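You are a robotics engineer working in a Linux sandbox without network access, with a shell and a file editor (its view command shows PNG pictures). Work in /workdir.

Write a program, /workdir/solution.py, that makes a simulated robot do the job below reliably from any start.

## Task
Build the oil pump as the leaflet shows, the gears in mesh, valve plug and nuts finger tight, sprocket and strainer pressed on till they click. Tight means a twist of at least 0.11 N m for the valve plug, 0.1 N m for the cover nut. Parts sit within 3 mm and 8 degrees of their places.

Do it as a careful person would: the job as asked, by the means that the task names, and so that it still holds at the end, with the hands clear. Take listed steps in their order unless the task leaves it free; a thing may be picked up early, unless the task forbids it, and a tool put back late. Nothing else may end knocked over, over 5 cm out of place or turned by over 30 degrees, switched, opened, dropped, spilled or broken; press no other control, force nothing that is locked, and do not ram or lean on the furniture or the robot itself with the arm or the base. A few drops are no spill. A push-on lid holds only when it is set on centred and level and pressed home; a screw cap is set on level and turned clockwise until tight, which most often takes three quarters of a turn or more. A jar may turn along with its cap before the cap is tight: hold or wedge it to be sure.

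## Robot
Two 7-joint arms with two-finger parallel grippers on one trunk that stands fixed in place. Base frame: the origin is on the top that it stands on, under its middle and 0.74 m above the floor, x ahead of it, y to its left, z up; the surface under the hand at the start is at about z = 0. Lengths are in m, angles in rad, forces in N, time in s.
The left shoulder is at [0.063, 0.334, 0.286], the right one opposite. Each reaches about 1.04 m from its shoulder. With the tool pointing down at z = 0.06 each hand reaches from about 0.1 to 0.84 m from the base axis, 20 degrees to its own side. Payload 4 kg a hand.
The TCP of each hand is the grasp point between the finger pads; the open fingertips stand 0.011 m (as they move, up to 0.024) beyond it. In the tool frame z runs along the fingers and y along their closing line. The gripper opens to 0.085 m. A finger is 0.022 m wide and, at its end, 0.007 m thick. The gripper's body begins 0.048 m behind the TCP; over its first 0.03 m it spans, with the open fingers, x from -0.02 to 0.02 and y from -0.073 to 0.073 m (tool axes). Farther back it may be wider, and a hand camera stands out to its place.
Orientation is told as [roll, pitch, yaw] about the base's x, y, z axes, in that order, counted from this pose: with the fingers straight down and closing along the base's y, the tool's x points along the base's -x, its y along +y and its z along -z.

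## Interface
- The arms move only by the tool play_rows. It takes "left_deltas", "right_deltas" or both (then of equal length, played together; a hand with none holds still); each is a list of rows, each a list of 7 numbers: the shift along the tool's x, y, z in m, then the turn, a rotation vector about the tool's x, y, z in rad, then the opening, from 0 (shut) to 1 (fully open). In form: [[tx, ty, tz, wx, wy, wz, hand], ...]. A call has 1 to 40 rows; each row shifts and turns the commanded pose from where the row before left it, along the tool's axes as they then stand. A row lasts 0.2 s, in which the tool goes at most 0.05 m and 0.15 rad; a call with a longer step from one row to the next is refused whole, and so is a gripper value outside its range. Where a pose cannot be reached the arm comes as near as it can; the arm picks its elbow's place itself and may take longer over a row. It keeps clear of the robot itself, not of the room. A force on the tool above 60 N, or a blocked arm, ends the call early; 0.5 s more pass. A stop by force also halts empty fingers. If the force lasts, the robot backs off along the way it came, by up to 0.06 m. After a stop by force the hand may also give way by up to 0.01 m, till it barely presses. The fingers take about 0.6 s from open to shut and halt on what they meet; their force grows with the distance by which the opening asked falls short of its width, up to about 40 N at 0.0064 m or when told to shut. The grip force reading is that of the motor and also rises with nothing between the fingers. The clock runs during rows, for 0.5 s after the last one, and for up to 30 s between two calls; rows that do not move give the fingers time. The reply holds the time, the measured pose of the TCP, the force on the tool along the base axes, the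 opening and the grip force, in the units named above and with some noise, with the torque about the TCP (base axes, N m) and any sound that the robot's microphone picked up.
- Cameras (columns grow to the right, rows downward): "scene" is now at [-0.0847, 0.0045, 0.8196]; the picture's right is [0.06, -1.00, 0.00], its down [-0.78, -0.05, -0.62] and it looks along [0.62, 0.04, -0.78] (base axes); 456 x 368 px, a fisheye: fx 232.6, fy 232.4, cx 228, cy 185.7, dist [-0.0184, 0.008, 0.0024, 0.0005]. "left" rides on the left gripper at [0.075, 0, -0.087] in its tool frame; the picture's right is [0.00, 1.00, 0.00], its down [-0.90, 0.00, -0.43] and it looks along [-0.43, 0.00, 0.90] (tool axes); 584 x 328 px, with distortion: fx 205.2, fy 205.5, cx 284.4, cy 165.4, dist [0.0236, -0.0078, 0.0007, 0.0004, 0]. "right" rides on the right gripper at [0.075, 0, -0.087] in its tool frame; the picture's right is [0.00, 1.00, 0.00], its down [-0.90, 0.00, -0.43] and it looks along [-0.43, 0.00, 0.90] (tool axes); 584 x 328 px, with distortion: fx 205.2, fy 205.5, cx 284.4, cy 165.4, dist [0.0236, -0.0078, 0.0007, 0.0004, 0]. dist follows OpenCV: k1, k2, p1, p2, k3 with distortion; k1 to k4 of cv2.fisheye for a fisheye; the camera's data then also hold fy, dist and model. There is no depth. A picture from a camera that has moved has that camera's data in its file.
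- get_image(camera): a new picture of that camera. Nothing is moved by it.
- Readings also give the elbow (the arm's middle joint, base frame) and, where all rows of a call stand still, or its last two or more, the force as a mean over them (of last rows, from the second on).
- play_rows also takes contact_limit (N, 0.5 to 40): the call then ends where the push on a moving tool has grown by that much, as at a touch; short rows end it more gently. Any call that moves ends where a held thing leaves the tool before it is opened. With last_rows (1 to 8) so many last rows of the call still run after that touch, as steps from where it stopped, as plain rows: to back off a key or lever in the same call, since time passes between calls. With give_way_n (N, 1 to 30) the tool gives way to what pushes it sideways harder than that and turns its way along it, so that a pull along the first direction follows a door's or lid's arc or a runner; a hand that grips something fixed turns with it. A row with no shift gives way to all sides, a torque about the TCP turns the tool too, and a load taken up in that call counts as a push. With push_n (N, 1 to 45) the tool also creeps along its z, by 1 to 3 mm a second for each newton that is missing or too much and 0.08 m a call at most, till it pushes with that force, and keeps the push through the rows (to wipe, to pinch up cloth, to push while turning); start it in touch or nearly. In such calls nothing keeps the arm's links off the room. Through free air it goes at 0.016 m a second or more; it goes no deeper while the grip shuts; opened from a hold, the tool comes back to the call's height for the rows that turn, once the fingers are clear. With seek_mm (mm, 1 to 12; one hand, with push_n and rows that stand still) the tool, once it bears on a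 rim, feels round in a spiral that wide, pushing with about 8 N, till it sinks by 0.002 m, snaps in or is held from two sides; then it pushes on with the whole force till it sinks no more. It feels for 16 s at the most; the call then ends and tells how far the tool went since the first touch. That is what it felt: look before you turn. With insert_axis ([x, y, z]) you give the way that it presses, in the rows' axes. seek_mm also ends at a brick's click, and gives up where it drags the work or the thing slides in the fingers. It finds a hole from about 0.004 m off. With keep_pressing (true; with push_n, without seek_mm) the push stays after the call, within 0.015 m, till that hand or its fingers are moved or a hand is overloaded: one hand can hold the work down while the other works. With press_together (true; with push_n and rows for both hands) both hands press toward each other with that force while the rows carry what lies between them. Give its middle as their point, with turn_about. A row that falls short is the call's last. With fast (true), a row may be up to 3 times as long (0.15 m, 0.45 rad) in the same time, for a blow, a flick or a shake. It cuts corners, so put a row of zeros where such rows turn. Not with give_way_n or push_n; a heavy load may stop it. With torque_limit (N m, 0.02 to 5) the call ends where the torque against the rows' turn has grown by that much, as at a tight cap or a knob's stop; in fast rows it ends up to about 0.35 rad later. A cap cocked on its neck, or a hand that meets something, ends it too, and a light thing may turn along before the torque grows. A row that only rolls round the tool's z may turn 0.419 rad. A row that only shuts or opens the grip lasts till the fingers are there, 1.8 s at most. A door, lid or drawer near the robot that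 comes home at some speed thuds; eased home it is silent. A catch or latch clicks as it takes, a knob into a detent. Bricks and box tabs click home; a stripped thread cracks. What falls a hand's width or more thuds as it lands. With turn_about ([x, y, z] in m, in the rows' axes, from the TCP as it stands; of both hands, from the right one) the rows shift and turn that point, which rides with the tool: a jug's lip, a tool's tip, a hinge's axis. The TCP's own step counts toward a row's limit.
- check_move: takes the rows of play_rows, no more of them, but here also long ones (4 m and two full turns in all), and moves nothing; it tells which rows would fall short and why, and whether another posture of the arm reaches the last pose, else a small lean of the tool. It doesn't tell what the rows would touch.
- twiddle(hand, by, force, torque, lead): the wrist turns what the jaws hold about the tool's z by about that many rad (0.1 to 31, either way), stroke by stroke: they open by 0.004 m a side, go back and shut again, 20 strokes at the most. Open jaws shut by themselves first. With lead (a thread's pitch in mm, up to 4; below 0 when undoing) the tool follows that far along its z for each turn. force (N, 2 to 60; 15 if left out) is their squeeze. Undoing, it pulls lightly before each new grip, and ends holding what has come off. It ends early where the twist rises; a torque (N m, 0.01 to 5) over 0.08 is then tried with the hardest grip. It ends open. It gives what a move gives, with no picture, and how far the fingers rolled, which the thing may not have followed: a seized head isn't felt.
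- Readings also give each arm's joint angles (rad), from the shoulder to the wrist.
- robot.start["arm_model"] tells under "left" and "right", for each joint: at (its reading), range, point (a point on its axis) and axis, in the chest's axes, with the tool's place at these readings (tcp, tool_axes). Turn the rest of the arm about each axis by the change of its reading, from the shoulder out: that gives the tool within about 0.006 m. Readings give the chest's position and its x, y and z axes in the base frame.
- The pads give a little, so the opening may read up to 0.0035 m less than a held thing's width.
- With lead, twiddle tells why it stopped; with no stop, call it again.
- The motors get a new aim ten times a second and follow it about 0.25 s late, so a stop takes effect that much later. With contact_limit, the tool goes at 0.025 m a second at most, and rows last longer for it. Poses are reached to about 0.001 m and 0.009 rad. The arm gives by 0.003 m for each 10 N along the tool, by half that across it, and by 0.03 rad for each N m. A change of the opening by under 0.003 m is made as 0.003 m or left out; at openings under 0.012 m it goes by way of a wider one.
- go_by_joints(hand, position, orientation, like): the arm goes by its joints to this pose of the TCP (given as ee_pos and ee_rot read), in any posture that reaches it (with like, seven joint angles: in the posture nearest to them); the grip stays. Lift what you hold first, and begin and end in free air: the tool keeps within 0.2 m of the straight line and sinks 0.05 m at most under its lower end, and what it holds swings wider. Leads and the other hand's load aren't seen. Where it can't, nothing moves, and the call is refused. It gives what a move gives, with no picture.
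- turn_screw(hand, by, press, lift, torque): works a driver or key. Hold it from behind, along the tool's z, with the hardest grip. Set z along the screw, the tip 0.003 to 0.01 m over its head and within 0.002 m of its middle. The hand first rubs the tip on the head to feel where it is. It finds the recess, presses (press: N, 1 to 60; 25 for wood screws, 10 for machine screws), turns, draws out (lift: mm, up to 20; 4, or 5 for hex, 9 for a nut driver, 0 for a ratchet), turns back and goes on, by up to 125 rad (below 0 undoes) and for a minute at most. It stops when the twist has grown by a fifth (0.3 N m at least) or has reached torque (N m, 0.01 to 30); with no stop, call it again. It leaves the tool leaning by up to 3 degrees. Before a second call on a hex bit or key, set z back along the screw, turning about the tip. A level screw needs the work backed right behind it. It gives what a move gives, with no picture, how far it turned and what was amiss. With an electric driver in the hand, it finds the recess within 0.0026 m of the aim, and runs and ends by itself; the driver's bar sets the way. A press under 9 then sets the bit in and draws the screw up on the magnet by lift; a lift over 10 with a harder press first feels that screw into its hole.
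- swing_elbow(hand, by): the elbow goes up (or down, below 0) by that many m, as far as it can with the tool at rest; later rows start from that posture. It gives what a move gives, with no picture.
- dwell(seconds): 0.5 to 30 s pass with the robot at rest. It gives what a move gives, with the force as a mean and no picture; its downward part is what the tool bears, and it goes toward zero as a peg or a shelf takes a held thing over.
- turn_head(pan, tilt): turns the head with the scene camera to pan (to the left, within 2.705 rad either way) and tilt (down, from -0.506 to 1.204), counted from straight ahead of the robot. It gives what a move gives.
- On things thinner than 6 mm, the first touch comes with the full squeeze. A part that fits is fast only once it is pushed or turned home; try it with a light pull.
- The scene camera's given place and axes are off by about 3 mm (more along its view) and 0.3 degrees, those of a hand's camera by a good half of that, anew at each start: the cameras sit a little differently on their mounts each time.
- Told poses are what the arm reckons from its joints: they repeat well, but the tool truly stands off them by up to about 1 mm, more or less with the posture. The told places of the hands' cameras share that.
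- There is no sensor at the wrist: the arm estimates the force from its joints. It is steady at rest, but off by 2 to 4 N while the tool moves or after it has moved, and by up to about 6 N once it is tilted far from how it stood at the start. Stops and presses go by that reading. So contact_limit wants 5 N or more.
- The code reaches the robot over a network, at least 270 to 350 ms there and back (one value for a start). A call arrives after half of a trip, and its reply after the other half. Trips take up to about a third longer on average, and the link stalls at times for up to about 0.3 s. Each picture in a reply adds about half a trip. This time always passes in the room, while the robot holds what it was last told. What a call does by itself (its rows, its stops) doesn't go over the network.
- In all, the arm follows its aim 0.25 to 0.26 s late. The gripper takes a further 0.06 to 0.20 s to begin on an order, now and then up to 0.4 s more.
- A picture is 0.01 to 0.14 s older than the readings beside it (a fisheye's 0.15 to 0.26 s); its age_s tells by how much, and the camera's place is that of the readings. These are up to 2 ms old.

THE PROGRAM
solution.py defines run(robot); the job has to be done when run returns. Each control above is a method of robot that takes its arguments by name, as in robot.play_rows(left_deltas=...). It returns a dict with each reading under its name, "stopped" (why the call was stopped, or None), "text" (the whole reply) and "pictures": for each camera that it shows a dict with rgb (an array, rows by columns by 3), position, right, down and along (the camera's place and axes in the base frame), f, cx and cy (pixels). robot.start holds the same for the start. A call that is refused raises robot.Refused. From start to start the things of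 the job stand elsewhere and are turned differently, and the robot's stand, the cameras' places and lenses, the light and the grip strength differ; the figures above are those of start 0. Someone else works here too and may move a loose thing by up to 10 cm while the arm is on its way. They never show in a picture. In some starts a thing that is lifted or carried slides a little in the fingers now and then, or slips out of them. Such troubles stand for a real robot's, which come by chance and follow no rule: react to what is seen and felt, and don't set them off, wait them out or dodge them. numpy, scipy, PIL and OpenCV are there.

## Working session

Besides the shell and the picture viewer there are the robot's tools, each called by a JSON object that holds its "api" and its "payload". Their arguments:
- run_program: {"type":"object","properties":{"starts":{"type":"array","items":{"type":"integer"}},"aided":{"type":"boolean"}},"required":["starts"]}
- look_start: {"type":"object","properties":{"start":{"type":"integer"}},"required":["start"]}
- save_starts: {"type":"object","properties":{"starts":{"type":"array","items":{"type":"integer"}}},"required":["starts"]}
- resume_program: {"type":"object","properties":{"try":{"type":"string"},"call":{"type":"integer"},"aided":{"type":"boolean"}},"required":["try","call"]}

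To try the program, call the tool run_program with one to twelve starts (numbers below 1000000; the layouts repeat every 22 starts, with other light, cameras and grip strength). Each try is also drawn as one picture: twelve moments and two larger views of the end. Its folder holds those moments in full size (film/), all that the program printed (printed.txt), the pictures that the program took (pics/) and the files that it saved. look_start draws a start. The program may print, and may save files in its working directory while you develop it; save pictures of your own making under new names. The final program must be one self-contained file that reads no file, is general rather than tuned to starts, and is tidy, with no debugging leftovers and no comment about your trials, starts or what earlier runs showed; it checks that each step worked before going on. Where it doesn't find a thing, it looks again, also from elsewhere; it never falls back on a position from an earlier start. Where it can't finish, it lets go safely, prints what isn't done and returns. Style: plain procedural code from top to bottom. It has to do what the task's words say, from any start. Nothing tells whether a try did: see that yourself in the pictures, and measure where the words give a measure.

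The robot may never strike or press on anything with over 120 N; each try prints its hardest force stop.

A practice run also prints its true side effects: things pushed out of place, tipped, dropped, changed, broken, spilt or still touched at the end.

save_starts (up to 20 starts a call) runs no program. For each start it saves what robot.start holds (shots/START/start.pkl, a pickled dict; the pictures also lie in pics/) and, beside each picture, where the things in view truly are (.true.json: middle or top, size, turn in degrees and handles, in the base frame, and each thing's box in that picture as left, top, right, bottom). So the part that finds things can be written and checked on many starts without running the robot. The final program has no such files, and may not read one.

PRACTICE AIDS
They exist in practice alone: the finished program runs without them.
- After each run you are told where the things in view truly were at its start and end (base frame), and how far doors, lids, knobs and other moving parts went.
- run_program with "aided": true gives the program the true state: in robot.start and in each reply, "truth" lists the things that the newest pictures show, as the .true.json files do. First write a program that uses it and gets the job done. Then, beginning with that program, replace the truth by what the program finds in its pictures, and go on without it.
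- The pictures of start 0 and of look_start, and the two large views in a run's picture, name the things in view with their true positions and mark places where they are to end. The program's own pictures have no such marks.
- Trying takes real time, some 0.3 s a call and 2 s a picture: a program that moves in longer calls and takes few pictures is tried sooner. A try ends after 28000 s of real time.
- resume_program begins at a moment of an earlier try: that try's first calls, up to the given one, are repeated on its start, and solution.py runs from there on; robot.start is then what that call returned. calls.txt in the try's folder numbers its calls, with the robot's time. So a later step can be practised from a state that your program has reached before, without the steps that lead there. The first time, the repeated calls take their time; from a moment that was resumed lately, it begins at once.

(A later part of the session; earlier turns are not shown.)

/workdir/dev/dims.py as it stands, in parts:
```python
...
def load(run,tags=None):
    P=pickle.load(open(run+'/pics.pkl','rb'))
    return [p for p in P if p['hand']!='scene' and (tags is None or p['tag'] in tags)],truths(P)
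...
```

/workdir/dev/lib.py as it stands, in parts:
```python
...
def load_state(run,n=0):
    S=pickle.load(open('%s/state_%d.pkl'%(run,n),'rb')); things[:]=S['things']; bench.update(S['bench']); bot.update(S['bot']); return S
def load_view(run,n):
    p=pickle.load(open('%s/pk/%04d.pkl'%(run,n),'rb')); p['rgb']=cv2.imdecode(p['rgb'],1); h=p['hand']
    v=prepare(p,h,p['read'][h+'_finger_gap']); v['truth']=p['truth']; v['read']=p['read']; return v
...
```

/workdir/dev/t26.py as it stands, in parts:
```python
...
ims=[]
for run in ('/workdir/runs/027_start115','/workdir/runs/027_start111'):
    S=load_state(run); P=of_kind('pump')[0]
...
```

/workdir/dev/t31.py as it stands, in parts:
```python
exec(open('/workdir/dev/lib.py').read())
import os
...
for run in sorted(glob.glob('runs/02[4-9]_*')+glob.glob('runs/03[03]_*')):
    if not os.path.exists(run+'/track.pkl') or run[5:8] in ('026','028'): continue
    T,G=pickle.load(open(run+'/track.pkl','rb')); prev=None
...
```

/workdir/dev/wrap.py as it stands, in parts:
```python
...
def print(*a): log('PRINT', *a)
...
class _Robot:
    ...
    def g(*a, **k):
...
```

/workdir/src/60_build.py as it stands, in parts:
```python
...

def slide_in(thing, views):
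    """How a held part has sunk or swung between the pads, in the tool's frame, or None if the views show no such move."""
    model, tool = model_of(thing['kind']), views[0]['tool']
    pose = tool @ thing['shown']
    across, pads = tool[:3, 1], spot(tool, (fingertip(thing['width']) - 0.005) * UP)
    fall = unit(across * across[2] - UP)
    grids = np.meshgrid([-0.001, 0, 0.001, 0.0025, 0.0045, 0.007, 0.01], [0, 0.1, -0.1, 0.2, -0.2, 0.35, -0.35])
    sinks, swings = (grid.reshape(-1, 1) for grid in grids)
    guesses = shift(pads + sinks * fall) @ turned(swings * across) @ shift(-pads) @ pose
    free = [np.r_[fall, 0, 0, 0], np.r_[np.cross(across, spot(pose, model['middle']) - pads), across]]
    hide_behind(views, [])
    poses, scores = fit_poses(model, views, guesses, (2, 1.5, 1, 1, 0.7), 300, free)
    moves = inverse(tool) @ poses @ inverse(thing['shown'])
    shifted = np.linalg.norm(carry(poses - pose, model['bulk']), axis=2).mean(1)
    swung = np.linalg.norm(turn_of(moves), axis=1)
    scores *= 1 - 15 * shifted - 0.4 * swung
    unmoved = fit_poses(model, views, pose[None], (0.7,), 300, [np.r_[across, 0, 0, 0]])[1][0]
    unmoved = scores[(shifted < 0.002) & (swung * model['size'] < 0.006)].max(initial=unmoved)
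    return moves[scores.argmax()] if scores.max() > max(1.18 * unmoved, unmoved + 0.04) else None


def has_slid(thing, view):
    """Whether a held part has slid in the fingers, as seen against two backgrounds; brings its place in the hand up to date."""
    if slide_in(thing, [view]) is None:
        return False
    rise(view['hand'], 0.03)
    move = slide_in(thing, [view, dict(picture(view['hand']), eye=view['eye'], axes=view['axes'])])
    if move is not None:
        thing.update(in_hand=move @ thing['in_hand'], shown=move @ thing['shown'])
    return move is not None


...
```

```bash
cd /workdir && cat > dev/t32.py <<'EOF'
exec(open('/workdir/dev/lib.py').read())
cases=[('024_start13',596,'F'),('025_start16',488,'T'),('025_start17',590,'F'),('025_start21',92,'T'),('025_start21',679,'F'),('027_start111',167,'F'),('029_start116',566,'F'),('029_start121',193,'F'),('029_start124',543,'F'),('030_start110',508,'F'),('030_start125',610,'Tswing'),('030_start130',66,'F'),('030_start130',76,'Tswing'),('033_start132',317,'F'),('033_start134',609,'F'),('033_start136',494,'F'),('033_start137',102,'T'),('033_start142',162,'T'),('033_start142',568,'F')]
src=open('src/60_build.py').read(); i=src.index('def slide_in'); j=src.index('def has_slid')
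exec(src[i:j].replace("    return moves[","    pure=swung<0.04; print('   un %.2f best %.2f ratio %.2f swing %.0f shift %.1f'%(unmoved,scores.max(),scores.max()/unmoved,np.degrees(swung[scores.argmax()]),1e3*shifted[scores.argmax()]),end='')\n    return moves["))
for run,call,tag in cases:
    run='runs/'+run; load_state(run)
    T,G=pickle.load(open(run+'/track.pkl','rb')); b=[g[2] for g in G if g[0]==call][-1]
    v1,v2=load_view(run,call-2),load_view(run,call)
    print(run[5:].ljust(13),call,b['kind'].ljust(10),tag.ljust(6),end='')
    slide_in(b,[v1]); slide_in(b,[v1,dict(v2,eye=v1['eye'],axes=v1['axes'])]); print()
EOF
python3 dev/t32.py
```

```text
024_start13   596 sprocket   F        un 0.23 best 0.33 ratio 1.42 swing 5 shift 1.4   un 0.25 best 0.32 ratio 1.32 swing 5 shift 1.4
025_start16   488 nut        T        un 0.26 best 0.33 ratio 1.25 swing 3 shift 2.1   un 0.27 best 0.37 ratio 1.34 swing 1 shift 2.3
025_start17   590 strainer   F        un 0.36 best 0.54 ratio 1.50 swing 5 shift 1.5   un 0.45 best 0.54 ratio 1.19 swing 5 shift 1.5
025_start21   92 idler gear T        un 0.18 best 0.36 ratio 2.01 swing 2 shift 5.4   un 0.16 best 0.37 ratio 2.32 swing 2 shift 5.3
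025_start21   679 nut        F        un 0.19 best 0.34 ratio 1.80 swing 0 shift 2.6   un 0.18 best 0.34 ratio 1.86 swing 0 shift 2.8
027_start111  167 piston     F        un 0.07 best 0.24 ratio 3.45 swing 9 shift 3.1   un 0.05 best 0.23 ratio 4.40 swing 4 shift 3.6
029_start116  566 sprocket   F        un 0.21 best 0.29 ratio 1.36 swing 5 shift 1.3   un 0.21 best 0.29 ratio 1.39 swing 6 shift 1.5
029_start121  193 spring     F        un 0.15 best 0.33 ratio 2.23 swing 25 shift 3.5   un 0.14 best 0.24 ratio 1.76 swing 25 shift 3.5
029_start124  543 strainer   F        un 0.26 best 0.43 ratio 1.69 swing 10 shift 5.5   un 0.32 best 0.41 ratio 1.28 swing 9 shift 5.4
030_start110  508 nut        F        un 0.25 best 0.37 ratio 1.50 swing 17 shift 2.5   un 0.24 best 0.53 ratio 2.18 swing 1 shift 2.4
030_start125  610 nut        Tswing   un 0.13 best 0.32 ratio 2.51 swing 40 shift 3.9   un 0.12 best 0.31 ratio 2.49 swing 40 shift 3.9
030_start130  66 spindle    F        un 0.20 best 0.28 ratio 1.39 swing 6 shift 2.4   un 0.18 best 0.22 ratio 1.23 swing 25 shift 9.0
030_start130  76 spindle    Tswing   un 0.31 best 0.40 ratio 1.30 swing 5 shift 4.6   un 0.21 best 0.35 ratio 1.67 swing 6 shift 4.5
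033_start132  317 nut        F        un 0.29 best 0.37 ratio 1.27 swing 16 shift 2.3   un 0.27 best 0.36 ratio 1.32 swing 16 shift 2.3
033_start134  609 nut        F        un 0.33 best 0.40 ratio 1.19 swing 13 shift 2.5   un 0.34 best 0.43 ratio 1.29 swing 13 shift 2.4
033_start136  494 sprocket   F        un 0.24 best 0.32 ratio 1.31 swing 7 shift 1.5   un 0.27 best 0.32 ratio 1.19 swing 7 shift 1.5
033_start137  102 idler gear T        un 0.18 best 0.41 ratio 2.21 swing 1 shift 2.9   un 0.18 best 0.39 ratio 2.20 swing 1 shift 2.8
033_start142  162 piston     T        un 0.15 best 0.26 ratio 1.74 swing 3 shift 4.0   un 0.17 best 0.27 ratio 1.55 swing 4 shift 3.9
033_start142  568 strainer   F        un 0.17 best 0.39 ratio 2.33 swing 12 shift 5.5   un 0.24 best 0.39 ratio 1.62 swing 12 shift 5.4
```

```bash
cd /workdir; ls; ls src; grep -n "def slide_in" -A75 src/60_build.py
```

```text
dev
old
pics
runs
shots
solution.py
src
start0
00_head.py
10_shapes.py
20_models.py
25_arm.py
30_vision.py
35_find.py
40_motion.py
45_look.py
50_grasp.py
60_build.py
57:def slide_in(thing, views):
58-    """How a held part has sunk or swung between the pads, in the tool's frame, or None if the views show no such move."""
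59-    model, tool = model_of(thing['kind']), views[0]['tool']
60-    pose = tool @ thing['shown']
61-    across, pads = tool[:3, 1], spot(tool, (fingertip(thing['width']) - 0.005) * UP)
62-    fall = unit(across * across[2] - UP)
63-    grids = np.meshgrid([-0.001, 0, 0.001, 0.0025, 0.0045, 0.007, 0.01], [0, 0.1, -0.1, 0.2, -0.2, 0.35, -0.35])
64-    sinks, swings = (grid.reshape(-1, 1) for grid in grids)
65-    guesses = shift(pads + sinks * fall) @ turned(swings * across) @ shift(-pads) @ pose
66-    free = [np.r_[fall, 0, 0, 0], np.r_[np.cross(across, spot(pose, model['middle']) - pads), across]]
67-    hide_behind(views, [])
68-    poses, scores = fit_poses(model, views, guesses, (2, 1.5, 1, 1, 0.7), 300, free)
69-    moves = inverse(tool) @ poses @ inverse(thing['shown'])
70-    shifted = np.linalg.norm(carry(poses - pose, model['bulk']), axis=2).mean(1)
71-    swung = np.linalg.norm(turn_of(moves), axis=1)
72-    scores *= 1 - 15 * shifted - 0.4 * swung
73-    unmoved = fit_poses(model, views, pose[None], (0.7,), 300, [np.r_[across, 0, 0, 0]])[1][0]
74-    unmoved = scores[(shifted < 0.002) & (swung * model['size'] < 0.006)].max(initial=unmoved)
75-    return moves[scores.argmax()] if scores.max() > max(1.18 * unmoved, unmoved + 0.04) else None
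76-
77-
78-def has_slid(thing, view):
79-    """Whether a held part has slid in the fingers, as seen against two backgrounds; brings its place in the hand up to date."""
80-    if slide_in(thing, [view]) is None:
81-        return False
82-    rise(view['hand'], 0.03)
83-    move = slide_in(thing, [view, dict(picture(view['hand']), eye=view['eye'], axes=view['axes'])])
84-    if move is not None:
85-        thing.update(in_hand=move @ thing['in_hand'], shown=move @ thing['shown'])
86-    return move is not None
87-
88-
89-def let_go(hand, thing):
90-    """Opens the fingers a little and lifts them off a part."""
91-    thing['pose'] = tool_of(hand) @ thing['in_hand']
92-    bot['held'][hand] = None
93-    set_gap(hand, thing['width'] + 0.007)
94-    rise(hand, 0.04)
95-
96-
97-def set_down(hand):
98-    """Leaves what a hand holds on a free place on the mat, upright if it can."""
99-    thing = bot['held'][hand]
100-    rise(hand, max(0.1 - lowest(hand, tool_of(hand)), 0))
101-    has_slid(thing, picture(hand))
102-    places = free_spots(thing)
103-    poses = (plan_set_down(hand, thing, thing['in_hand'], thing['width'], places, on_side)[0] for on_side in (False, True))
104-    tool = next((pose @ inverse(thing['in_hand']) for pose in poses if pose is not None), None)
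105-    if tool is None:
106-        height = tool_of(hand)[2, 3] - lowest(hand, tool_of(hand)) + 0.002
107-        tools = (shift(places + height * UP)[:, None] @ about_z(every(20)) @ turned(turn_of(tool_of(hand)))).reshape(-1, 4, 4)
108-        tool = tools[price(hand, tools, 0.01).argmin()]
109-    travel(hand, shift(0.012 * UP) @ tool, tool)
110-    glide(hand, shift(-0.0005 * UP) @ tool, contact_limit=5)
111-    let_go(hand, thing)
112-    thing['pose'] = rested(thing['kind'], thing['pose'], others_than(thing))
113-
114-
115-def nearest_loose(kind, place):
116-    return min(loose(kind), key=lambda thing: np.linalg.norm(middle_of(thing) - place))
117-
118-
119-def close_look(thing, hand):
120-    """Finds a part anew from close by; gives it and the pictures."""
121-    place = middle_of(thing)
122-    views = inspect(place, hand, target=thing)
123-    found = nearest_loose(thing['kind'], place) if loose(thing['kind']) else None
124-    if found is None or np.linalg.norm(middle_of(found) - place) > 0.04:
125-        raise Setback(f"the {thing['kind']} isn't where it was")
126-    return found, views
127-
128-
129-def drag(thing, plan):
130-    """Sets a fingertip on a part's top and draws it into the open."""
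131-    hand, tool = plan['hand'], plan['tool']
132-    set_gap(hand, plan['gap'])
```

```bash
cd /workdir; cp -r src /workdir/old/src_ctx10; cat src/60_build.py
```

```text
# ---------------------------------------------------------------- handling parts

def grasp(thing, plan, views):
    """Takes a thing by the planned grip and lifts it, after a last look to see that it still lies there."""
    hand, model, thing['pose'] = plan['hand'], model_of(thing['kind']), plan['pose']
    set_gap(hand, plan['gap'])
    travel(hand, thing['pose'] @ plan['grip'] @ shift(-0.045 * UP), thing['pose'] @ plan['grip'])
    view = picture(hand)
    hide_behind(views + [view], others_than(thing))
    moved, score = fit_poses(model, [view], thing['pose'][None], (3, 2, 1.5, 1), 400, FLAT)
    gone = score[0] < 0.4 * min(thing['score'], 0.5) or np.linalg.norm(spot(moved[0], model['middle']) - middle_of(thing)) > 0.003
    if gone and thing['doubts'] < 2 and views_on([view], middle_of(thing), 1):
        thing['doubts'] += 1
        raise Setback(f"the {thing['kind']} is no longer where it was seen")
    axes = np.c_[np.zeros((3, 3)), thing['pose'][:3, :3].T]
    free = [*np.eye(6)[:3], *axes[:2]] if abs(thing['pose'][2, 2]) < 0.9995 else [*np.eye(6)[:2]]
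    free += [] if plan['round'] else [axes[2]]
    thing['pose'] = fit_poses(model, views + [view], thing['pose'][None], (1.5, 1.5, 1, 1), 400, free)[0][0]
    tool = thing['pose'] @ plan['grip']
    tool[2, 3] += max(0.001 - room_to_bench(tool, gripper_boxes(plan['width'], plan['gap']))[0], 0)
    glide(hand, tool @ shift(-0.03 * UP))
    glide(hand, tool, contact_limit=7)
    if np.linalg.norm((tool - tool_of(hand))[:3, 3]) > 0.0025:
        bot['failures'][hand].append(tool)
        raise Setback(f"the fingers met something beside the {thing['kind']}")
    if thing['kind'] == 'gasket' and lowest(hand, tool) < 0.005:
        rise(hand, -0.0005 - lowest(hand, tool), pace=0.001, contact_limit=5)
    width = set_gap(hand, plan['width'] - 0.002 if thing['kind'] == 'gasket' else 0)
    if abs(width - plan['width'] - 0.0005) > 0.0025 + 0.015 * plan['width'] or width < bot['opening'][hand] * FULL_GAP + 0.001:
        set_gap(hand, plan['gap'])
        bot['failures'][hand].append(tool)
        raise Setback(f"the fingers didn't close on the {thing['kind']} as planned")
    miss = inverse(tool_of(hand)) @ thing['pose'] @ plan['grip']
    in_hand = shift(miss[:3, 3] * [1, 0, 1]) @ about_y(turn_of(miss)[1]) @ inverse(plan['grip'])
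    thing.update(in_hand=in_hand, width=width, doubts=0)
    note_grip(thing, picture(hand))
    bot['held'][hand] = thing
    rise(hand, 0.04, pace=0.012)


def note_grip(thing, view):
    """Notes how a part shows in the fingers before it is lifted. One picture tells nothing along its line of sight."""
    model, tool = model_of(thing['kind']), view['tool']
    pose = tool @ thing['in_hand']
    across, still = tool[:3, 1], np.zeros(3)
    athwart = unit(np.cross(across, spot(pose, model['middle']) - view['eye']))
    free = [np.r_[across, still], np.r_[athwart, still]] + [np.r_[still, pose[:3, 2]]] * (model['fold'] in (1, 2, 9))
    hide_behind([view], others_than(thing))
    poses, scores = fit_poses(model, [view], pose[None], (2, 1.5, 1, 1, 0.7), 300, free)
    change, share = inverse(pose) @ poses[0], np.interp(scores[0], (0.2, 0.5), (0, 0.6))
    thing['in_hand'] = thing['in_hand'] @ shift(share * change[:3, 3]) @ turned(share * turn_of(change))
    thing['shown'] = inverse(tool) @ poses[0]


def slide_in(thing, views):
    """How a held part has sunk or swung between the pads, in the tool's frame, or None if the views show no such move."""
    model, tool = model_of(thing['kind']), views[0]['tool']
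    pose = tool @ thing['shown']
    across, pads = tool[:3, 1], spot(tool, (fingertip(thing['width']) - 0.005) * UP)
    fall = unit(across * across[2] - UP)
    grids = np.meshgrid([-0.001, 0, 0.001, 0.0025, 0.0045, 0.007, 0.01], [0, 0.1, -0.1, 0.2, -0.2, 0.35, -0.35])
    sinks, swings = (grid.reshape(-1, 1) for grid in grids)
    guesses = shift(pads + sinks * fall) @ turned(swings * across) @ shift(-pads) @ pose
    free = [np.r_[fall, 0, 0, 0], np.r_[np.cross(across, spot(pose, model['middle']) - pads), across]]
    hide_behind(views, [])
    poses, scores = fit_poses(model, views, guesses, (2, 1.5, 1, 1, 0.7), 300, free)
    moves = inverse(tool) @ poses @ inverse(thing['shown'])
    shifted = np.linalg.norm(carry(poses - pose, model['bulk']), axis=2).mean(1)
    swung = np.linalg.norm(turn_of(moves), axis=1)
    scores *= 1 - 15 * shifted - 0.4 * swung
    unmoved = fit_poses(model, views, pose[None], (0.7,), 300, [np.r_[across, 0, 0, 0]])[1][0]
    unmoved = scores[(shifted < 0.002) & (swung * model['size'] < 0.006)].max(initial=unmoved)
    return moves[scores.argmax()] if scores.max() > max(1.18 * unmoved, unmoved + 0.04) else None


def has_slid(thing, view):
    """Whether a held part has slid in the fingers, as seen against two backgrounds; brings its place in the hand up to date."""
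    if slide_in(thing, [view]) is None:
        return False
    rise(view['hand'], 0.03)
    move = slide_in(thing, [view, dict(picture(view['hand']), eye=view['eye'], axes=view['axes'])])
    if move is not None:
        thing.update(in_hand=move @ thing['in_hand'], shown=move @ thing['shown'])
    return move is not None


def let_go(hand, thing):
    """Opens the fingers a little and lifts them off a part."""
    thing['pose'] = tool_of(hand) @ thing['in_hand']
    bot['held'][hand] = None
    set_gap(hand, thing['width'] + 0.007)
    rise(hand, 0.04)


def set_down(hand):
    """Leaves what a hand holds on a free place on the mat, upright if it can."""
    thing = bot['held'][hand]
    rise(hand, max(0.1 - lowest(hand, tool_of(hand)), 0))
    has_slid(thing, picture(hand))
    places = free_spots(thing)
    poses = (plan_set_down(hand, thing, thing['in_hand'], thing['width'], places, on_side)[0] for on_side in (False, True))
    tool = next((pose @ inverse(thing['in_hand']) for pose in poses if pose is not None), None)
    if tool is None:
        height = tool_of(hand)[2, 3] - lowest(hand, tool_of(hand)) + 0.002
        tools = (shift(places + height * UP)[:, None] @ about_z(every(20)) @ turned(turn_of(tool_of(hand)))).reshape(-1, 4, 4)
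        tool = tools[price(hand, tools, 0.01).argmin()]
    travel(hand, shift(0.012 * UP) @ tool, tool)
    glide(hand, shift(-0.0005 * UP) @ tool, contact_limit=5)
    let_go(hand, thing)
    thing['pose'] = rested(thing['kind'], thing['pose'], others_than(thing))


def nearest_loose(kind, place):
    return min(loose(kind), key=lambda thing: np.linalg.norm(middle_of(thing) - place))


def close_look(thing, hand):
    """Finds a part anew from close by; gives it and the pictures."""
    place = middle_of(thing)
    views = inspect(place, hand, target=thing)
    found = nearest_loose(thing['kind'], place) if loose(thing['kind']) else None
    if found is None or np.linalg.norm(middle_of(found) - place) > 0.04:
        raise Setback(f"the {thing['kind']} isn't where it was")
    return found, views


def drag(thing, plan):
    """Sets a fingertip on a part's top and draws it into the open."""
    hand, tool = plan['hand'], plan['tool']
    set_gap(hand, plan['gap'])
    travel(hand, tool @ shift(-0.045 * UP), tool)
    glide(hand, shift(0.003 * UP) @ tool, contact_limit=7)
    rise(hand, -0.006, pace=0.002, contact_limit=5)
    glide(hand, shift(plan['way']) @ commanded(hand), pace=0.003, **pushing(hand, 6))
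    glide(hand, commanded(hand) @ shift(-0.04 * UP))
    thing['pose'] = shift(plan['way']) @ thing['pose']


def move_aside(thing, views=None, depth=0):
    """Moves a part to a free place. Where no grip reaches it, moves a part that is in the way, or drags it into the open."""
    if views is None:
        thing, views = close_look(thing, None)
    other = load_on(thing) if depth < 3 else None
    plan = None if other else plan_shift(thing)
    if plan:
        grasp(thing, plan, views)
        return set_down(plan['hand'])
    other = other or next((near for near in neighbours_of(thing) if plan_shift(thing, near)), None)
    plan = None if other and depth < 3 else plan_drag(thing)
    if plan:
        return drag(thing, plan)
    other = other or next(iter(neighbours_of(thing)), None)
    if other is None or depth > 3:
        raise Setback(f"no grip on the {thing['kind']} was found")
    return move_aside(other, depth=depth + 1)


def fetch(kind, goals):
    """Gets a part of this kind into a hand, in a grip that can bring it to one of the goals; gives the hand."""
    for _ in range(10):
        if not loose(kind):
            hunt(kind)
        plans = [(thing, plan_direct(thing, goals)) for thing in loose(kind)]
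        thing, plan = min(plans, key=lambda option: option[1]['cost'] if option[1] else 99)
        thing, views = close_look(thing, plan and plan['hand'])
        if is_doubtful(thing):
            continue
        plan = None if load_on(thing) else plan_direct(thing, goals)
        if plan:
            grasp(thing, plan, views)
            return plan['hand']
        move_aside(thing, views)
    raise Stuck(f"the {kind} can't be brought into a grip that reaches the pump")


# ---------------------------------------------------------------- fitting parts

# The leaflet's steps (mm): the part, its foot's place in the pump's frame, and these heights over that place:
# where it first meets the pump, where it is known to have gone in, and where the hand stops.
STEPS = [
    ('spindle', (AXLE, 0, 16.5), 12, 7, 1.5),
    ('idler gear', (AXLE, 0, 28.5), 33, 18, 11.5),
    ('drive gear', (-AXLE, 0, 17), 24, 7, 0.5),
    ('piston', (VALVE, 0, 15), 52, 48, 43),
    ('spring', (VALVE, 0, 33.5), 33.5, 29, 23.5),
    ('plug', (VALVE, 0, 58.5), 8.5, 6.8, 1),
    ('gasket', (0, 0, 52.5), 18, 10, 4),
    ('cover', (0, 0, 54), 36.5, 4.5, 0),
    *[('nut', (*STUDS[k], 63.3), 7.2, 8.5, 2) for k in (0, 3, 1, 2)],
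    ('sprocket', (-AXLE, 0, 74.5), 16, 9, 1),
    ('strainer', (INLET, 0, 28.5), 12.5, 7, 0),
]
CLICKING = ('sprocket', 'strainer')
WIGGLES = {'drive gear': 0.35, 'gasket': 0.03, 'cover': 0.03}


def seats_for(kind, place):
    """A part's possible poses in the pump's frame; the drive gear's teeth have to fall between the idler's."""
    spins = {'cover': every(360), 'gasket': every(180), 'drive gear': every(40)}.get(kind, every(15))
    if kind == 'drive gear':
        idler = inverse(of_kind('pump')[0]['pose']) @ of_kind('idler gear')[0]['pose']
        spins = spins - np.arctan2(idler[1, 0], idler[0, 0])
    return shift(np.array(place) / 1000) @ about_z(spins)


def aim(hand, seats, entry, stop):
    """Holds the part just over the pump and gives its seat as one picture of both shows it."""
    thing, pump = bot['held'][hand], of_kind('pump')[0]
    tools = pump['pose'] @ seats @ inverse(thing['in_hand'])
    ends = shift(stop * UP) @ tools
    around = points_of(others_than(thing), ends[0, :3, 3], 0.2, 0.025)
    costs = price(hand, ends, release_room(ends, thing['width'], around).clip(0.0006))
    if costs.min() == np.inf:
        raise Setback(f"the {thing['kind']} can't be brought to its place as it is held")
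    travel(hand, shift((entry + 0.012) * UP) @ tools[costs.argmin()], ends[costs.argmin()])
    view = picture(hand)
    if has_slid(thing, view) and thing['kind'] in LEADS:
        raise Setback(f"the {thing['kind']} has slid in the fingers")
    thing['pose'] = view['tool'] @ thing['in_hand']
    hide_behind([view], others_than(pump))
    poses, _ = fit_poses(model_of('pump'), [view], pump['pose'][None], (2, 1.5, 1, 1, 0.7, 0.7), 1200, FLAT)
    return poses[0] @ seats[costs.argmin()]


def height_over(hand, thing, seat):
    return (inverse(seat) @ tool_of(hand) @ thing['in_hand'])[2, 3]


def pushing(hand, force):
    """Options for rows that keep pushing straight down."""
    down = -tool_of(hand)[2, :3]
    return dict(push_n=force) if down[2] > 0.998 else dict(push_n=force, insert_axis=down.tolist())


def feel_in(hand, thing, seat):
    """Helps a part that bears on a rim or on teeth: turns it to and fro, then feels around for the hole."""
    start, turn = height_over(hand, thing, seat), WIGGLES.get(thing['kind'], 0)
    pivot = seat @ shift([-AXLE / 1000 if thing['kind'] == 'cover' else 0, 0, 0])
    for angle in (turn, -turn, -turn, turn) if turn else ():
        glide(hand, pivot @ about_z(angle) @ inverse(pivot) @ commanded(hand), pace=turn / 40, **pushing(hand, 5))
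        if height_over(hand, thing, seat) < start - 0.002:
            return
    stay(hand, 3, seek_mm=4, **pushing(hand, 8))


def insert(hand, seats, entry, enough, stop):
    """Lowers the held part into or onto its seat, which it gives."""
    thing = bot['held'][hand]
    for _ in range(3):
        seat = aim(hand, seats, entry, stop)
        tool = seat @ inverse(thing['in_hand'])
        glide(hand, shift((entry + 0.007) * UP) @ tool)
        glide(hand, shift(stop * UP) @ tool, contact_limit=7)
        for _ in range(2):
            height = height_over(hand, thing, seat)
            if height > enough:
                feel_in(hand, thing, seat)
                if height_over(hand, thing, seat) > height - 0.0015:
                    break
                rise(hand, min(stop - height_over(hand, thing, seat), 0), contact_limit=7)
        if height_over(hand, thing, seat) < enough:
            return seat
        rise(hand, entry + 0.012 - height_over(hand, thing, seat))
    raise Setback(f"the {thing['kind']} doesn't go in")


def screw_tight(hand, thing, seat):
    """Turns a nut or the plug down until two twists in a row end at the torque; tells whether they did."""
    lead, height, stops = LEADS[thing['kind']], height_over(hand, thing, seat), 0
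    bot['held'][hand] = None
    for _ in range(7):
        bot['asked'][hand] = None
        reply = ask('twiddle', hand=hand, by=3 if stops else 31, force=15, torque=0.2, lead=lead)
        bot['opening'][hand] = min(float(reading(hand, 'finger_gap')) / FULL_GAP, 1)
        stops = stops + 1 if 'torque asked' in (reply['stopped'] or '') else 0
        if stops == 2 or reading(hand, 'finger_gap') < thing['width']:
            break
        height = max(height - lead / 1000 * reply['fingers rolled'] / (2 * np.pi), 0)
        if abs(height_over(hand, thing, seat) - height) > 0.0015:
            rise(hand, height - height_over(hand, thing, seat), contact_limit=6)
    let_go(hand, thing)
    return stops == 2


def hold_by_flats(thing):
    """Sets a hand's open fingers around a nut or the plug that sits on its thread; gives the hand."""
    style = grip_styles(thing['kind'], (0,))[0]
    tools = thing['pose'] @ style['grips']
    room = release_room(tools, style['width'], points_of(others_than(thing), middle_of(thing), 0.2, 0.025)).clip(0.0006)
    hand = min(HANDS, key=lambda name: price(name, tools, room).min() + 0.5 * bot['parked'][name])
    k = price(hand, tools, room).argmin()
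    set_gap(hand, style['width'] + 0.01)
    travel(hand, shift(0.015 * UP) @ tools[k])
    glide(hand, tools[k], contact_limit=6)
    thing.update(in_hand=inverse(style['grips'][k]), shown=inverse(style['grips'][k]), width=style['width'])
    return hand


def screw_off(hand, thing):
    """Undoes a nut or the plug that has jammed on its way down, and keeps it in the fingers if it comes off."""
    bot['asked'][hand], thing['fast'] = None, False
    for _ in range(5):
        ask('twiddle', hand=hand, by=-31, force=40, lead=-LEADS[thing['kind']])
        if reading(hand, 'finger_gap') < thing['width'] + 0.003:
            bot['opening'][hand], bot['held'][hand] = 0.0, thing
            rise(hand, 0.015, contact_limit=10)
            raise Setback(f"the {thing['kind']} had jammed on its thread")
    bot['opening'][hand] = float(reading(hand, 'finger_gap')) / FULL_GAP
    let_go(hand, thing)


def heard_click():
    return any(sound in bot['reply']['text'].partition('heard')[2] for sound in ('snap', 'click'))


def press_home(hand, thing):
    """Pushes the held part down, harder and harder, until it clicks."""
    clicked = heard_click()
    for force in (15, 30, 45, 45):
        if not clicked:
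            stay(hand, 8, **pushing(hand, force))
            clicked = heard_click()
    rise(hand, max(float(reading(hand, 'wrist_force')[2]), 0) * 0.00025)
    let_go(hand, thing)
    return clicked


def press_on(point, force):
    """Presses down on a point with the shut fingertips; tells whether something clicked."""
    tools = shift(point + fingertip(0) * UP) @ about_z(every(30)) @ DOWNWARD
    room = room_at(shift(0.004 * UP) @ tools, 0, 0, points_of(others_than(), point, 0.2, point[2] + 0.002)).clip(0.0006)
    hand = min(HANDS, key=lambda name: price(name, tools, room).min() + 0.5 * bot['parked'][name])
    set_gap(hand, 0)
    travel(hand, shift(0.015 * UP) @ tools[price(hand, tools, room).argmin()])
    rise(hand, -0.03, contact_limit=6)
    stay(hand, 8, push_n=min(force, 45))
    clicked = heard_click()
    for _ in range(5):
        if not clicked and reading(hand, 'wrist_force')[2] < force - 4:
            rise(hand, -0.0045 if bot['reply']['stopped'] else -0.001)
            clicked = heard_click()
    rise(hand, 0.05)
    return clicked


def shows_in_valve(thing, hand):
    """Whether the piston or the spring sits in the valve, looking straight down its bore. Brass is warmer in colour
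    than the valve's rim; the spring hides the piston's shoulder and leaves its nub in sight."""
    valve = of_kind('pump')[0]['pose'] @ shift([VALVE / 1000, 0, 0])
    for view in look(spot(valve, 0.067 * UP), hand, 0.055, [CAMERA[:2, 3] * -1], [0]):
        warmth = []
        for inner, outer, height in ((0, 2, 39), (4.7, 6, 50), (9.5, 12, 67)):
            ring = np.concatenate([np.c_[circle(2 * radius), np.full(48, height)] for radius in np.linspace(inner, outer, 3)])
            row, column, _ = pixel_of(view, project(view, carry(valve, ring / 1000))[0])
            warmth.append(np.log(view['rgb'][row, column] + 12.0) @ [1, 0, -1])
        nub, shoulder, rim = (values - np.median(warmth[2]) for values in warmth)
        shows = shoulder.mean() > 0.3 if thing['kind'] == 'piston' else shoulder.mean() < 0.2 and nub.mean() > -0.1
        return shows and (np.abs(rim) > 0.25).mean() < 0.12
    return False


def height_in_pump(thing, seat, hand):
    """Looks at a part that has been let go and tells how far over its seat it stands; None if it isn't seen there."""
    model = model_of(thing['kind'])
    thing['pose'] = seat
    if thing['kind'] in ('piston', 'spring'):
        return 0 if shows_in_valve(thing, hand) else None
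    views = look(spot(seat, model['height'] * UP), hand, distance=0.075)
    hide_behind(views, others_than(thing))
    spins = np.arange(0, 2 * np.pi / model['fold'], 0.15) if 2 < model['fold'] < 48 else np.zeros(1)
    lifts = shift(np.outer([0, 0.003, 0.006, 0.01, 0.015, 0.021, 0.028], UP))
    guesses = (lifts[:, None] @ seat @ about_z(spins)).reshape(-1, 4, 4)
    poses, scores = fit_poses(model, views, guesses, (2, 1.5, 1, 1), 300, np.eye(6)[[0, 1, 2, 5]])
    offsets = (poses - seat)[:, :3, 3]
    scores *= (np.linalg.norm(offsets[:, :2], axis=1) < 0.003) * (offsets[:, 2] > -0.004)
    thing.update(pose=poses[scores.argmax()], score=scores.max())
    seen = scores.max() * min(1, 0.3 + colour_share(thing['kind'], thing['pose'], views)) > 0.17
    return offsets[scores.argmax(), 2] if seen else None


def sits_on(thing, seat, reach):
    """Whether a part stands upright on a seat, or at most so far over it."""
    if thing['pose'] is None:
        return False
    offset = inverse(seat) @ thing['pose']
    return np.linalg.norm(offset[:2, 3]) < 0.003 and -0.004 < offset[2, 3] < reach and tilt_of(offset) < 0.15


def see_home(thing, seat, hand, reach):
    """Checks that a part which has been let go is home and fast, and presses or turns it further if it isn't."""
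    kind = thing['kind']
    for tries_left in (3, 2, 1, 0):
        height = height_in_pump(thing, seat, hand)
        if height is None:
            thing.update(pose=None, last=seat[:3, 3] * [1, 1, 0])
            inspect(seat[:3, 3])
            if not sits_on(thing, seat, reach):
                raise Setback(f"the {kind} didn't stay in its place")
            height = thing['pose'][2, 3] - seat[2, 3]
        if height < 0.0025 and (thing['fast'] or kind not in (*LEADS, *CLICKING)):
            thing['fixed'] = True
            return
        if kind in LEADS and thing['fast'] and tries_left < 2:
            screw_off(hold_by_flats(thing), thing)
        elif kind in LEADS and tries_left:
            thing['fast'] = screw_tight(hold_by_flats(thing), thing, seat)
        elif tries_left:
            thing['fast'] |= press_on(spot(thing['pose'], model_of(kind)['height'] * UP), 56 if kind in CLICKING else 8)
    raise Setback(f"the {kind} isn't home")


def fit_part(kind, place, entry, enough, stop):
    """One try at one of the leaflet's steps. A part that an earlier try has left on its seat is only brought home."""
    seats = seats_for(kind, place)
    goals = of_kind('pump')[0]['pose'] @ seats
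    if not loose(kind):
        hunt(kind)
    for thing in loose(kind):
        seat = min(goals, key=lambda goal: np.abs(goal - thing['pose']).max())
        if sits_on(thing, seat, enough):
            return see_home(thing, seat, None, enough)
    hand = fetch(kind, shift(stop * UP) @ goals)
    thing = bot['held'][hand]
    thing['fast'] = False
    seat = insert(hand, seats, entry, enough, stop)
    if kind in LEADS:
        stay(hand, 5, push_n=6)
        thing['fast'] = screw_tight(hand, thing, seat)
    elif kind in CLICKING:
        thing['fast'] = press_home(hand, thing)
    else:
        let_go(hand, thing)
    return see_home(thing, seat, hand, enough)


def free_hands():
    """After a setback: puts down what is held and lifts the hands off the bench."""
    for hand in HANDS:
        if bot['held'][hand]:
            set_down(hand)
        elif lowest(hand, tool_of(hand)) < 0.08:
            glide(hand, commanded(hand) @ shift(-0.03 * UP))


def keep_trying(step, tries, *arguments):
    """Does a step, beginning it anew with free hands after each setback."""
    for _ in range(tries):
        try:
            free_hands()
            return step(*arguments)
        except (Setback, bot['robot'].Refused) as setback:
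            print(f'Trying again: {setback}.')
    raise Stuck('it went wrong too often')


def withdraw():
    for hand in sorted(HANDS, key=bot['parked'].get):
        park(hand)


# ---------------------------------------------------------------- the job

def run(robot):
    """Surveys the bench, fits the parts in the leaflet's order and puts the arms away."""
    bot.update(robot=robot, reply=robot.start, mat=np.float32([85, 112, 84]), mount={hand: np.zeros(6) for hand in HANDS},
               held=dict.fromkeys(HANDS), asked=dict.fromkeys(HANDS), parked=dict.fromkeys(HANDS, False), doubted=[],
               failures={hand: [] for hand in HANDS}, bias={hand: [] for hand in HANDS},
               opening={hand: min(1.0, robot.start[f'{hand}_finger_gap'] / FULL_GAP) for hand in HANDS})
    bot['arrived'] = {hand: tool_of(hand) for hand in HANDS}
    things[:] = [dict(kind='column', pose=shift(foot), fixed=True) for foot in ([0, 0, 0], [0.06, 0.332, 0], [0.06, -0.332, 0])]
    for kind in ['pump', 'leaflet', 'gear block', 'valve block', 'rest', 'rest'] + [step[0] for step in STEPS]:
        things.append(dict(kind=kind, pose=None, fixed=kind in ('pump', 'leaflet'), fast=False, doubts=0))
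    done = 0
    try:
        find_bench(robot.start['pictures']['scene'])
        keep_trying(survey, 2)
        for kind, place, *heights in STEPS:
            keep_trying(fit_part, 14, kind, place, *np.array(heights) / 1000)
            print(f'The {kind} is in place.')
            done += 1
    except Stuck as reason:
        print(f"Stopped: {reason}. Not done: {', '.join(step[0] for step in STEPS[done:])}.")
    try:
        keep_trying(withdraw, 3)
    except Stuck as reason:
        print(f"The arms couldn't be put away: {reason}.")
```

```bash
cd /workdir; cat dev/t31.py; echo ------; cat dev/t32.py; echo -----; cat dev/ed.py; cat dev/mk.py; grep -n "def fit_poses" -A70 src/30_vision.py
```

```text
exec(open('/workdir/dev/lib.py').read())
import os
tot=0
for run in sorted(glob.glob('runs/02[4-9]_*')+glob.glob('runs/03[03]_*')):
    if not os.path.exists(run+'/track.pkl') or run[5:8] in ('026','028'): continue
    T,G=pickle.load(open(run+'/track.pkl','rb')); prev=None
    L=open(run+'/log.txt').read().split('\n')
    hs={int(l.split()[0]):('= True' in l) for l in L if '< has_slid' in l}
    for call,hand,b,a in G or []:
        try: p=pickle.load(open('%s/pk/%04d.pkl'%(run,call),'rb'))
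        except Exception: continue
        tool=tool_from(p['read'],hand); kind=b['kind']; m=model_of(kind)['middle']
        c=[x for x in p['truth'] or [] if NAMES.get(x['name'],x['name'])==kind]
        if not c: continue
        pb,pa=tool@b['in_hand'],tool@a['in_hand']
        x=min(c,key=lambda x:np.linalg.norm(np.array(x['centre'])-spot(pb,m)))
        eb,ea=(np.array(x['centre'])-spot(pb,m))*1e3,(np.array(x['centre'])-spot(pa,m))*1e3
        if call not in hs: continue
        tot+=1
        tb,ta=np.degrees(tilt_of(pb)),np.degrees(tilt_of(pa)); tt=x.get('tilt',0)
        bad=np.linalg.norm(eb)>2.6 or abs(tt-tb)>6
        if hs[call] or bad:
            print(run[5:],call,kind.ljust(10),'DET' if hs[call] else 'mis','before',np.round(eb,1),'after',np.round(ea,1),'tilt true %d before %.0f after %.0f'%(tt,tb,ta),'tool tilt %.0f'%(180-np.degrees(tilt_of(tool))))
print(tot)
------
exec(open('/workdir/dev/lib.py').read())
cases=[('024_start13',596,'F'),('025_start16',488,'T'),('025_start17',590,'F'),('025_start21',92,'T'),('025_start21',679,'F'),('027_start111',167,'F'),('029_start116',566,'F'),('029_start121',193,'F'),('029_start124',543,'F'),('030_start110',508,'F'),('030_start125',610,'Tswing'),('030_start130',66,'F'),('030_start130',76,'Tswing'),('033_start132',317,'F'),('033_start134',609,'F'),('033_start136',494,'F'),('033_start137',102,'T'),('033_start142',162,'T'),('033_start142',568,'F')]
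src=open('src/60_build.py').read(); i=src.index('def slide_in'); j=src.index('def has_slid')
exec(src[i:j].replace("    return moves[","    pure=swung<0.04; print('   un %.2f best %.2f ratio %.2f swing %.0f shift %.1f'%(unmoved,scores.max(),scores.max()/unmoved,np.degrees(swung[scores.argmax()]),1e3*shifted[scores.argmax()]),end='')\n    return moves["))
for run,call,tag in cases:
    run='runs/'+run; load_state(run)
    T,G=pickle.load(open(run+'/track.pkl','rb')); b=[g[2] for g in G if g[0]==call][-1]
    v1,v2=load_view(run,call-2),load_view(run,call)
    print(run[5:].ljust(13),call,b['kind'].ljust(10),tag.ljust(6),end='')
    slide_in(b,[v1]); slide_in(b,[v1,dict(v2,eye=v1['eye'],axes=v1['axes'])]); print()
-----
def sub(f,a,b,n=1):
    import glob
    f=glob.glob('/workdir/src/%s*'%f)[0] if f[0].isdigit() else f; s=open(f).read()
    assert s.count(a)>=1 and (n==0 or s.count(a)==n),(f,a,s.count(a)); open(f,'w').write(s.replace(a,b))
def cut(f,a,b,new):
    import glob
    f=glob.glob('/workdir/src/%s*'%f)[0] if f[0].isdigit() else f; s=open(f).read()
    i=s.index(a); j=s.index(b,i+1) if b else len(s); open(f,'w').write(s[:i]+new+s[j:])
# python3 dev/mk.py [final] [resume=runs/x/state_3.pkl] [upto=N] [extra=file]
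import sys,glob,base64,zlib,pickle
a=dict((x.split('=')+[''])[:2] for x in sys.argv[1:])
s=''.join(open(f).read() for f in sorted(glob.glob('/workdir/src/*.py')))
if 'final' not in a:
    r=base64.b64encode(zlib.compress(open(a['resume'],'rb').read())).decode() if 'resume' in a else ''
    if r: print('resume call',pickle.load(open(a['resume'],'rb'))['calls'])
    s+='\nRESUME=%r\nUPTO=%s\n'%(r,a.get('upto',0))+open('/workdir/dev/draw.py').read()+open('/workdir/dev/wrap.py').read()
    if 'extra' in a: s+=open(a['extra']).read()
open('/workdir/solution.py','w').write(s); compile(s,'solution.py','exec')
154:def fit_poses(model, views, poses, widths, count, free=np.eye(6)):
155-    """Moves many guessed poses onto the pictures' edges, with ever narrower catch widths (px), and scores them.
156-    The rows of free are the shifts and turns that are allowed."""
157-    ways = np.array([way * (3 / model['size'] if np.any(way[3:]) else 1) for way in free])
158-    samples = [outlines_for(model, spot(inverse(poses), view['eye']), count) for view in views]
159-    for step, width in enumerate(list(widths) + [widths[-1]]):
160-        pivots = spot(poses, model['middle'])
161-        normal, pull = np.zeros((len(poses), 6, 6)), np.zeros((len(poses), 6))
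162-        got, possible = np.zeros(len(poses)), np.zeros(len(poses))
163-        single = poses.astype(np.float32)
164-        for view, (points, tangents, weight) in zip(views, samples):
165-            miss, distance, strength, seen, slope = match_edges(
166-                view, carry(single, points), tangents @ single[:, :3, :3].swapaxes(1, 2), pivots[:, None].astype(np.float32))
167-            trust = weight * seen * strength / (1 + (distance / width) ** 2) ** 2
168-            got += trust.sum(1)
169-            possible += (weight * np.where(seen, 1, 0.1)).sum(1)
170-            weighted = slope * trust[..., None]
171-            normal += weighted.swapaxes(1, 2) @ slope
172-            pull += (weighted * miss[..., None]).sum(1)
173-        if step == len(widths):
174-            return poses, got / (possible + 1e-6)
175-        normal = ways @ normal @ ways.T
176-        damping = 0.004 * width * np.trace(normal, axis1=1, axis2=2) / len(ways) + 1.0
177-        normal += damping[:, None, None] * np.eye(len(ways))
178-        move = 1.4 * np.linalg.solve(normal, (pull @ ways.T)[..., None])[..., 0] @ ways
179-        poses = shift(pivots + move[:, :3]) @ turned(move[:, 3:]) @ shift(-pivots) @ poses
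180-
181-
182-def calibrate(hand, pose, views):
183-    """Finds how a hand's camera truly sits on its mount, from views of the pump, which stands about at pose."""
184-    samples = [visible_edges(model_of('pump'), spot(inverse(pose), view['eye']), 1200) for view in views]
185-    firmness = np.r_[np.repeat([1 / 0.0015 ** 2, 2 / 0.003 ** 2], 3), 1e4, 1e4, 1 / 0.0007 ** 2, 10]
186-    for width in (4, 3, 3, 2, 2, 1.5, 1.5, 1, 1, 1, 0.7, 0.7):
187-        normal, pull = np.diag(firmness), -firmness * np.r_[bot['mount'][hand], 0, 0, pose[2, 3], 0]
188-        for view, rows in zip(views, samples):
189-            mount_camera(view)
190-            points = carry(pose, rows[:, :3])
191-            miss, distance, strength, seen, slope = match_edges(view, points, rows[:, 3:6] @ pose[:3, :3].T, pose[:3, 3])
192-            trust = 0.3 * rows[:, 6] * seen * strength / (1 + (distance / width) ** 2) ** 2
193-            push = slope[:, :3]
194-            slope = np.c_[-push @ view['axes'], -np.cross(points - view['eye'], push) @ view['axes'], slope[:, [0, 1, 2, 5]]]
195-            normal += (slope * trust[:, None]).T @ slope
196-            pull += slope.T @ (trust * miss)
197-        move = np.linalg.solve(normal, pull)
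198-        bot['mount'][hand] = bot['mount'][hand] + move[:6]
199-        pose = shift(move[6:9]) @ pose @ about_z(move[9])
```

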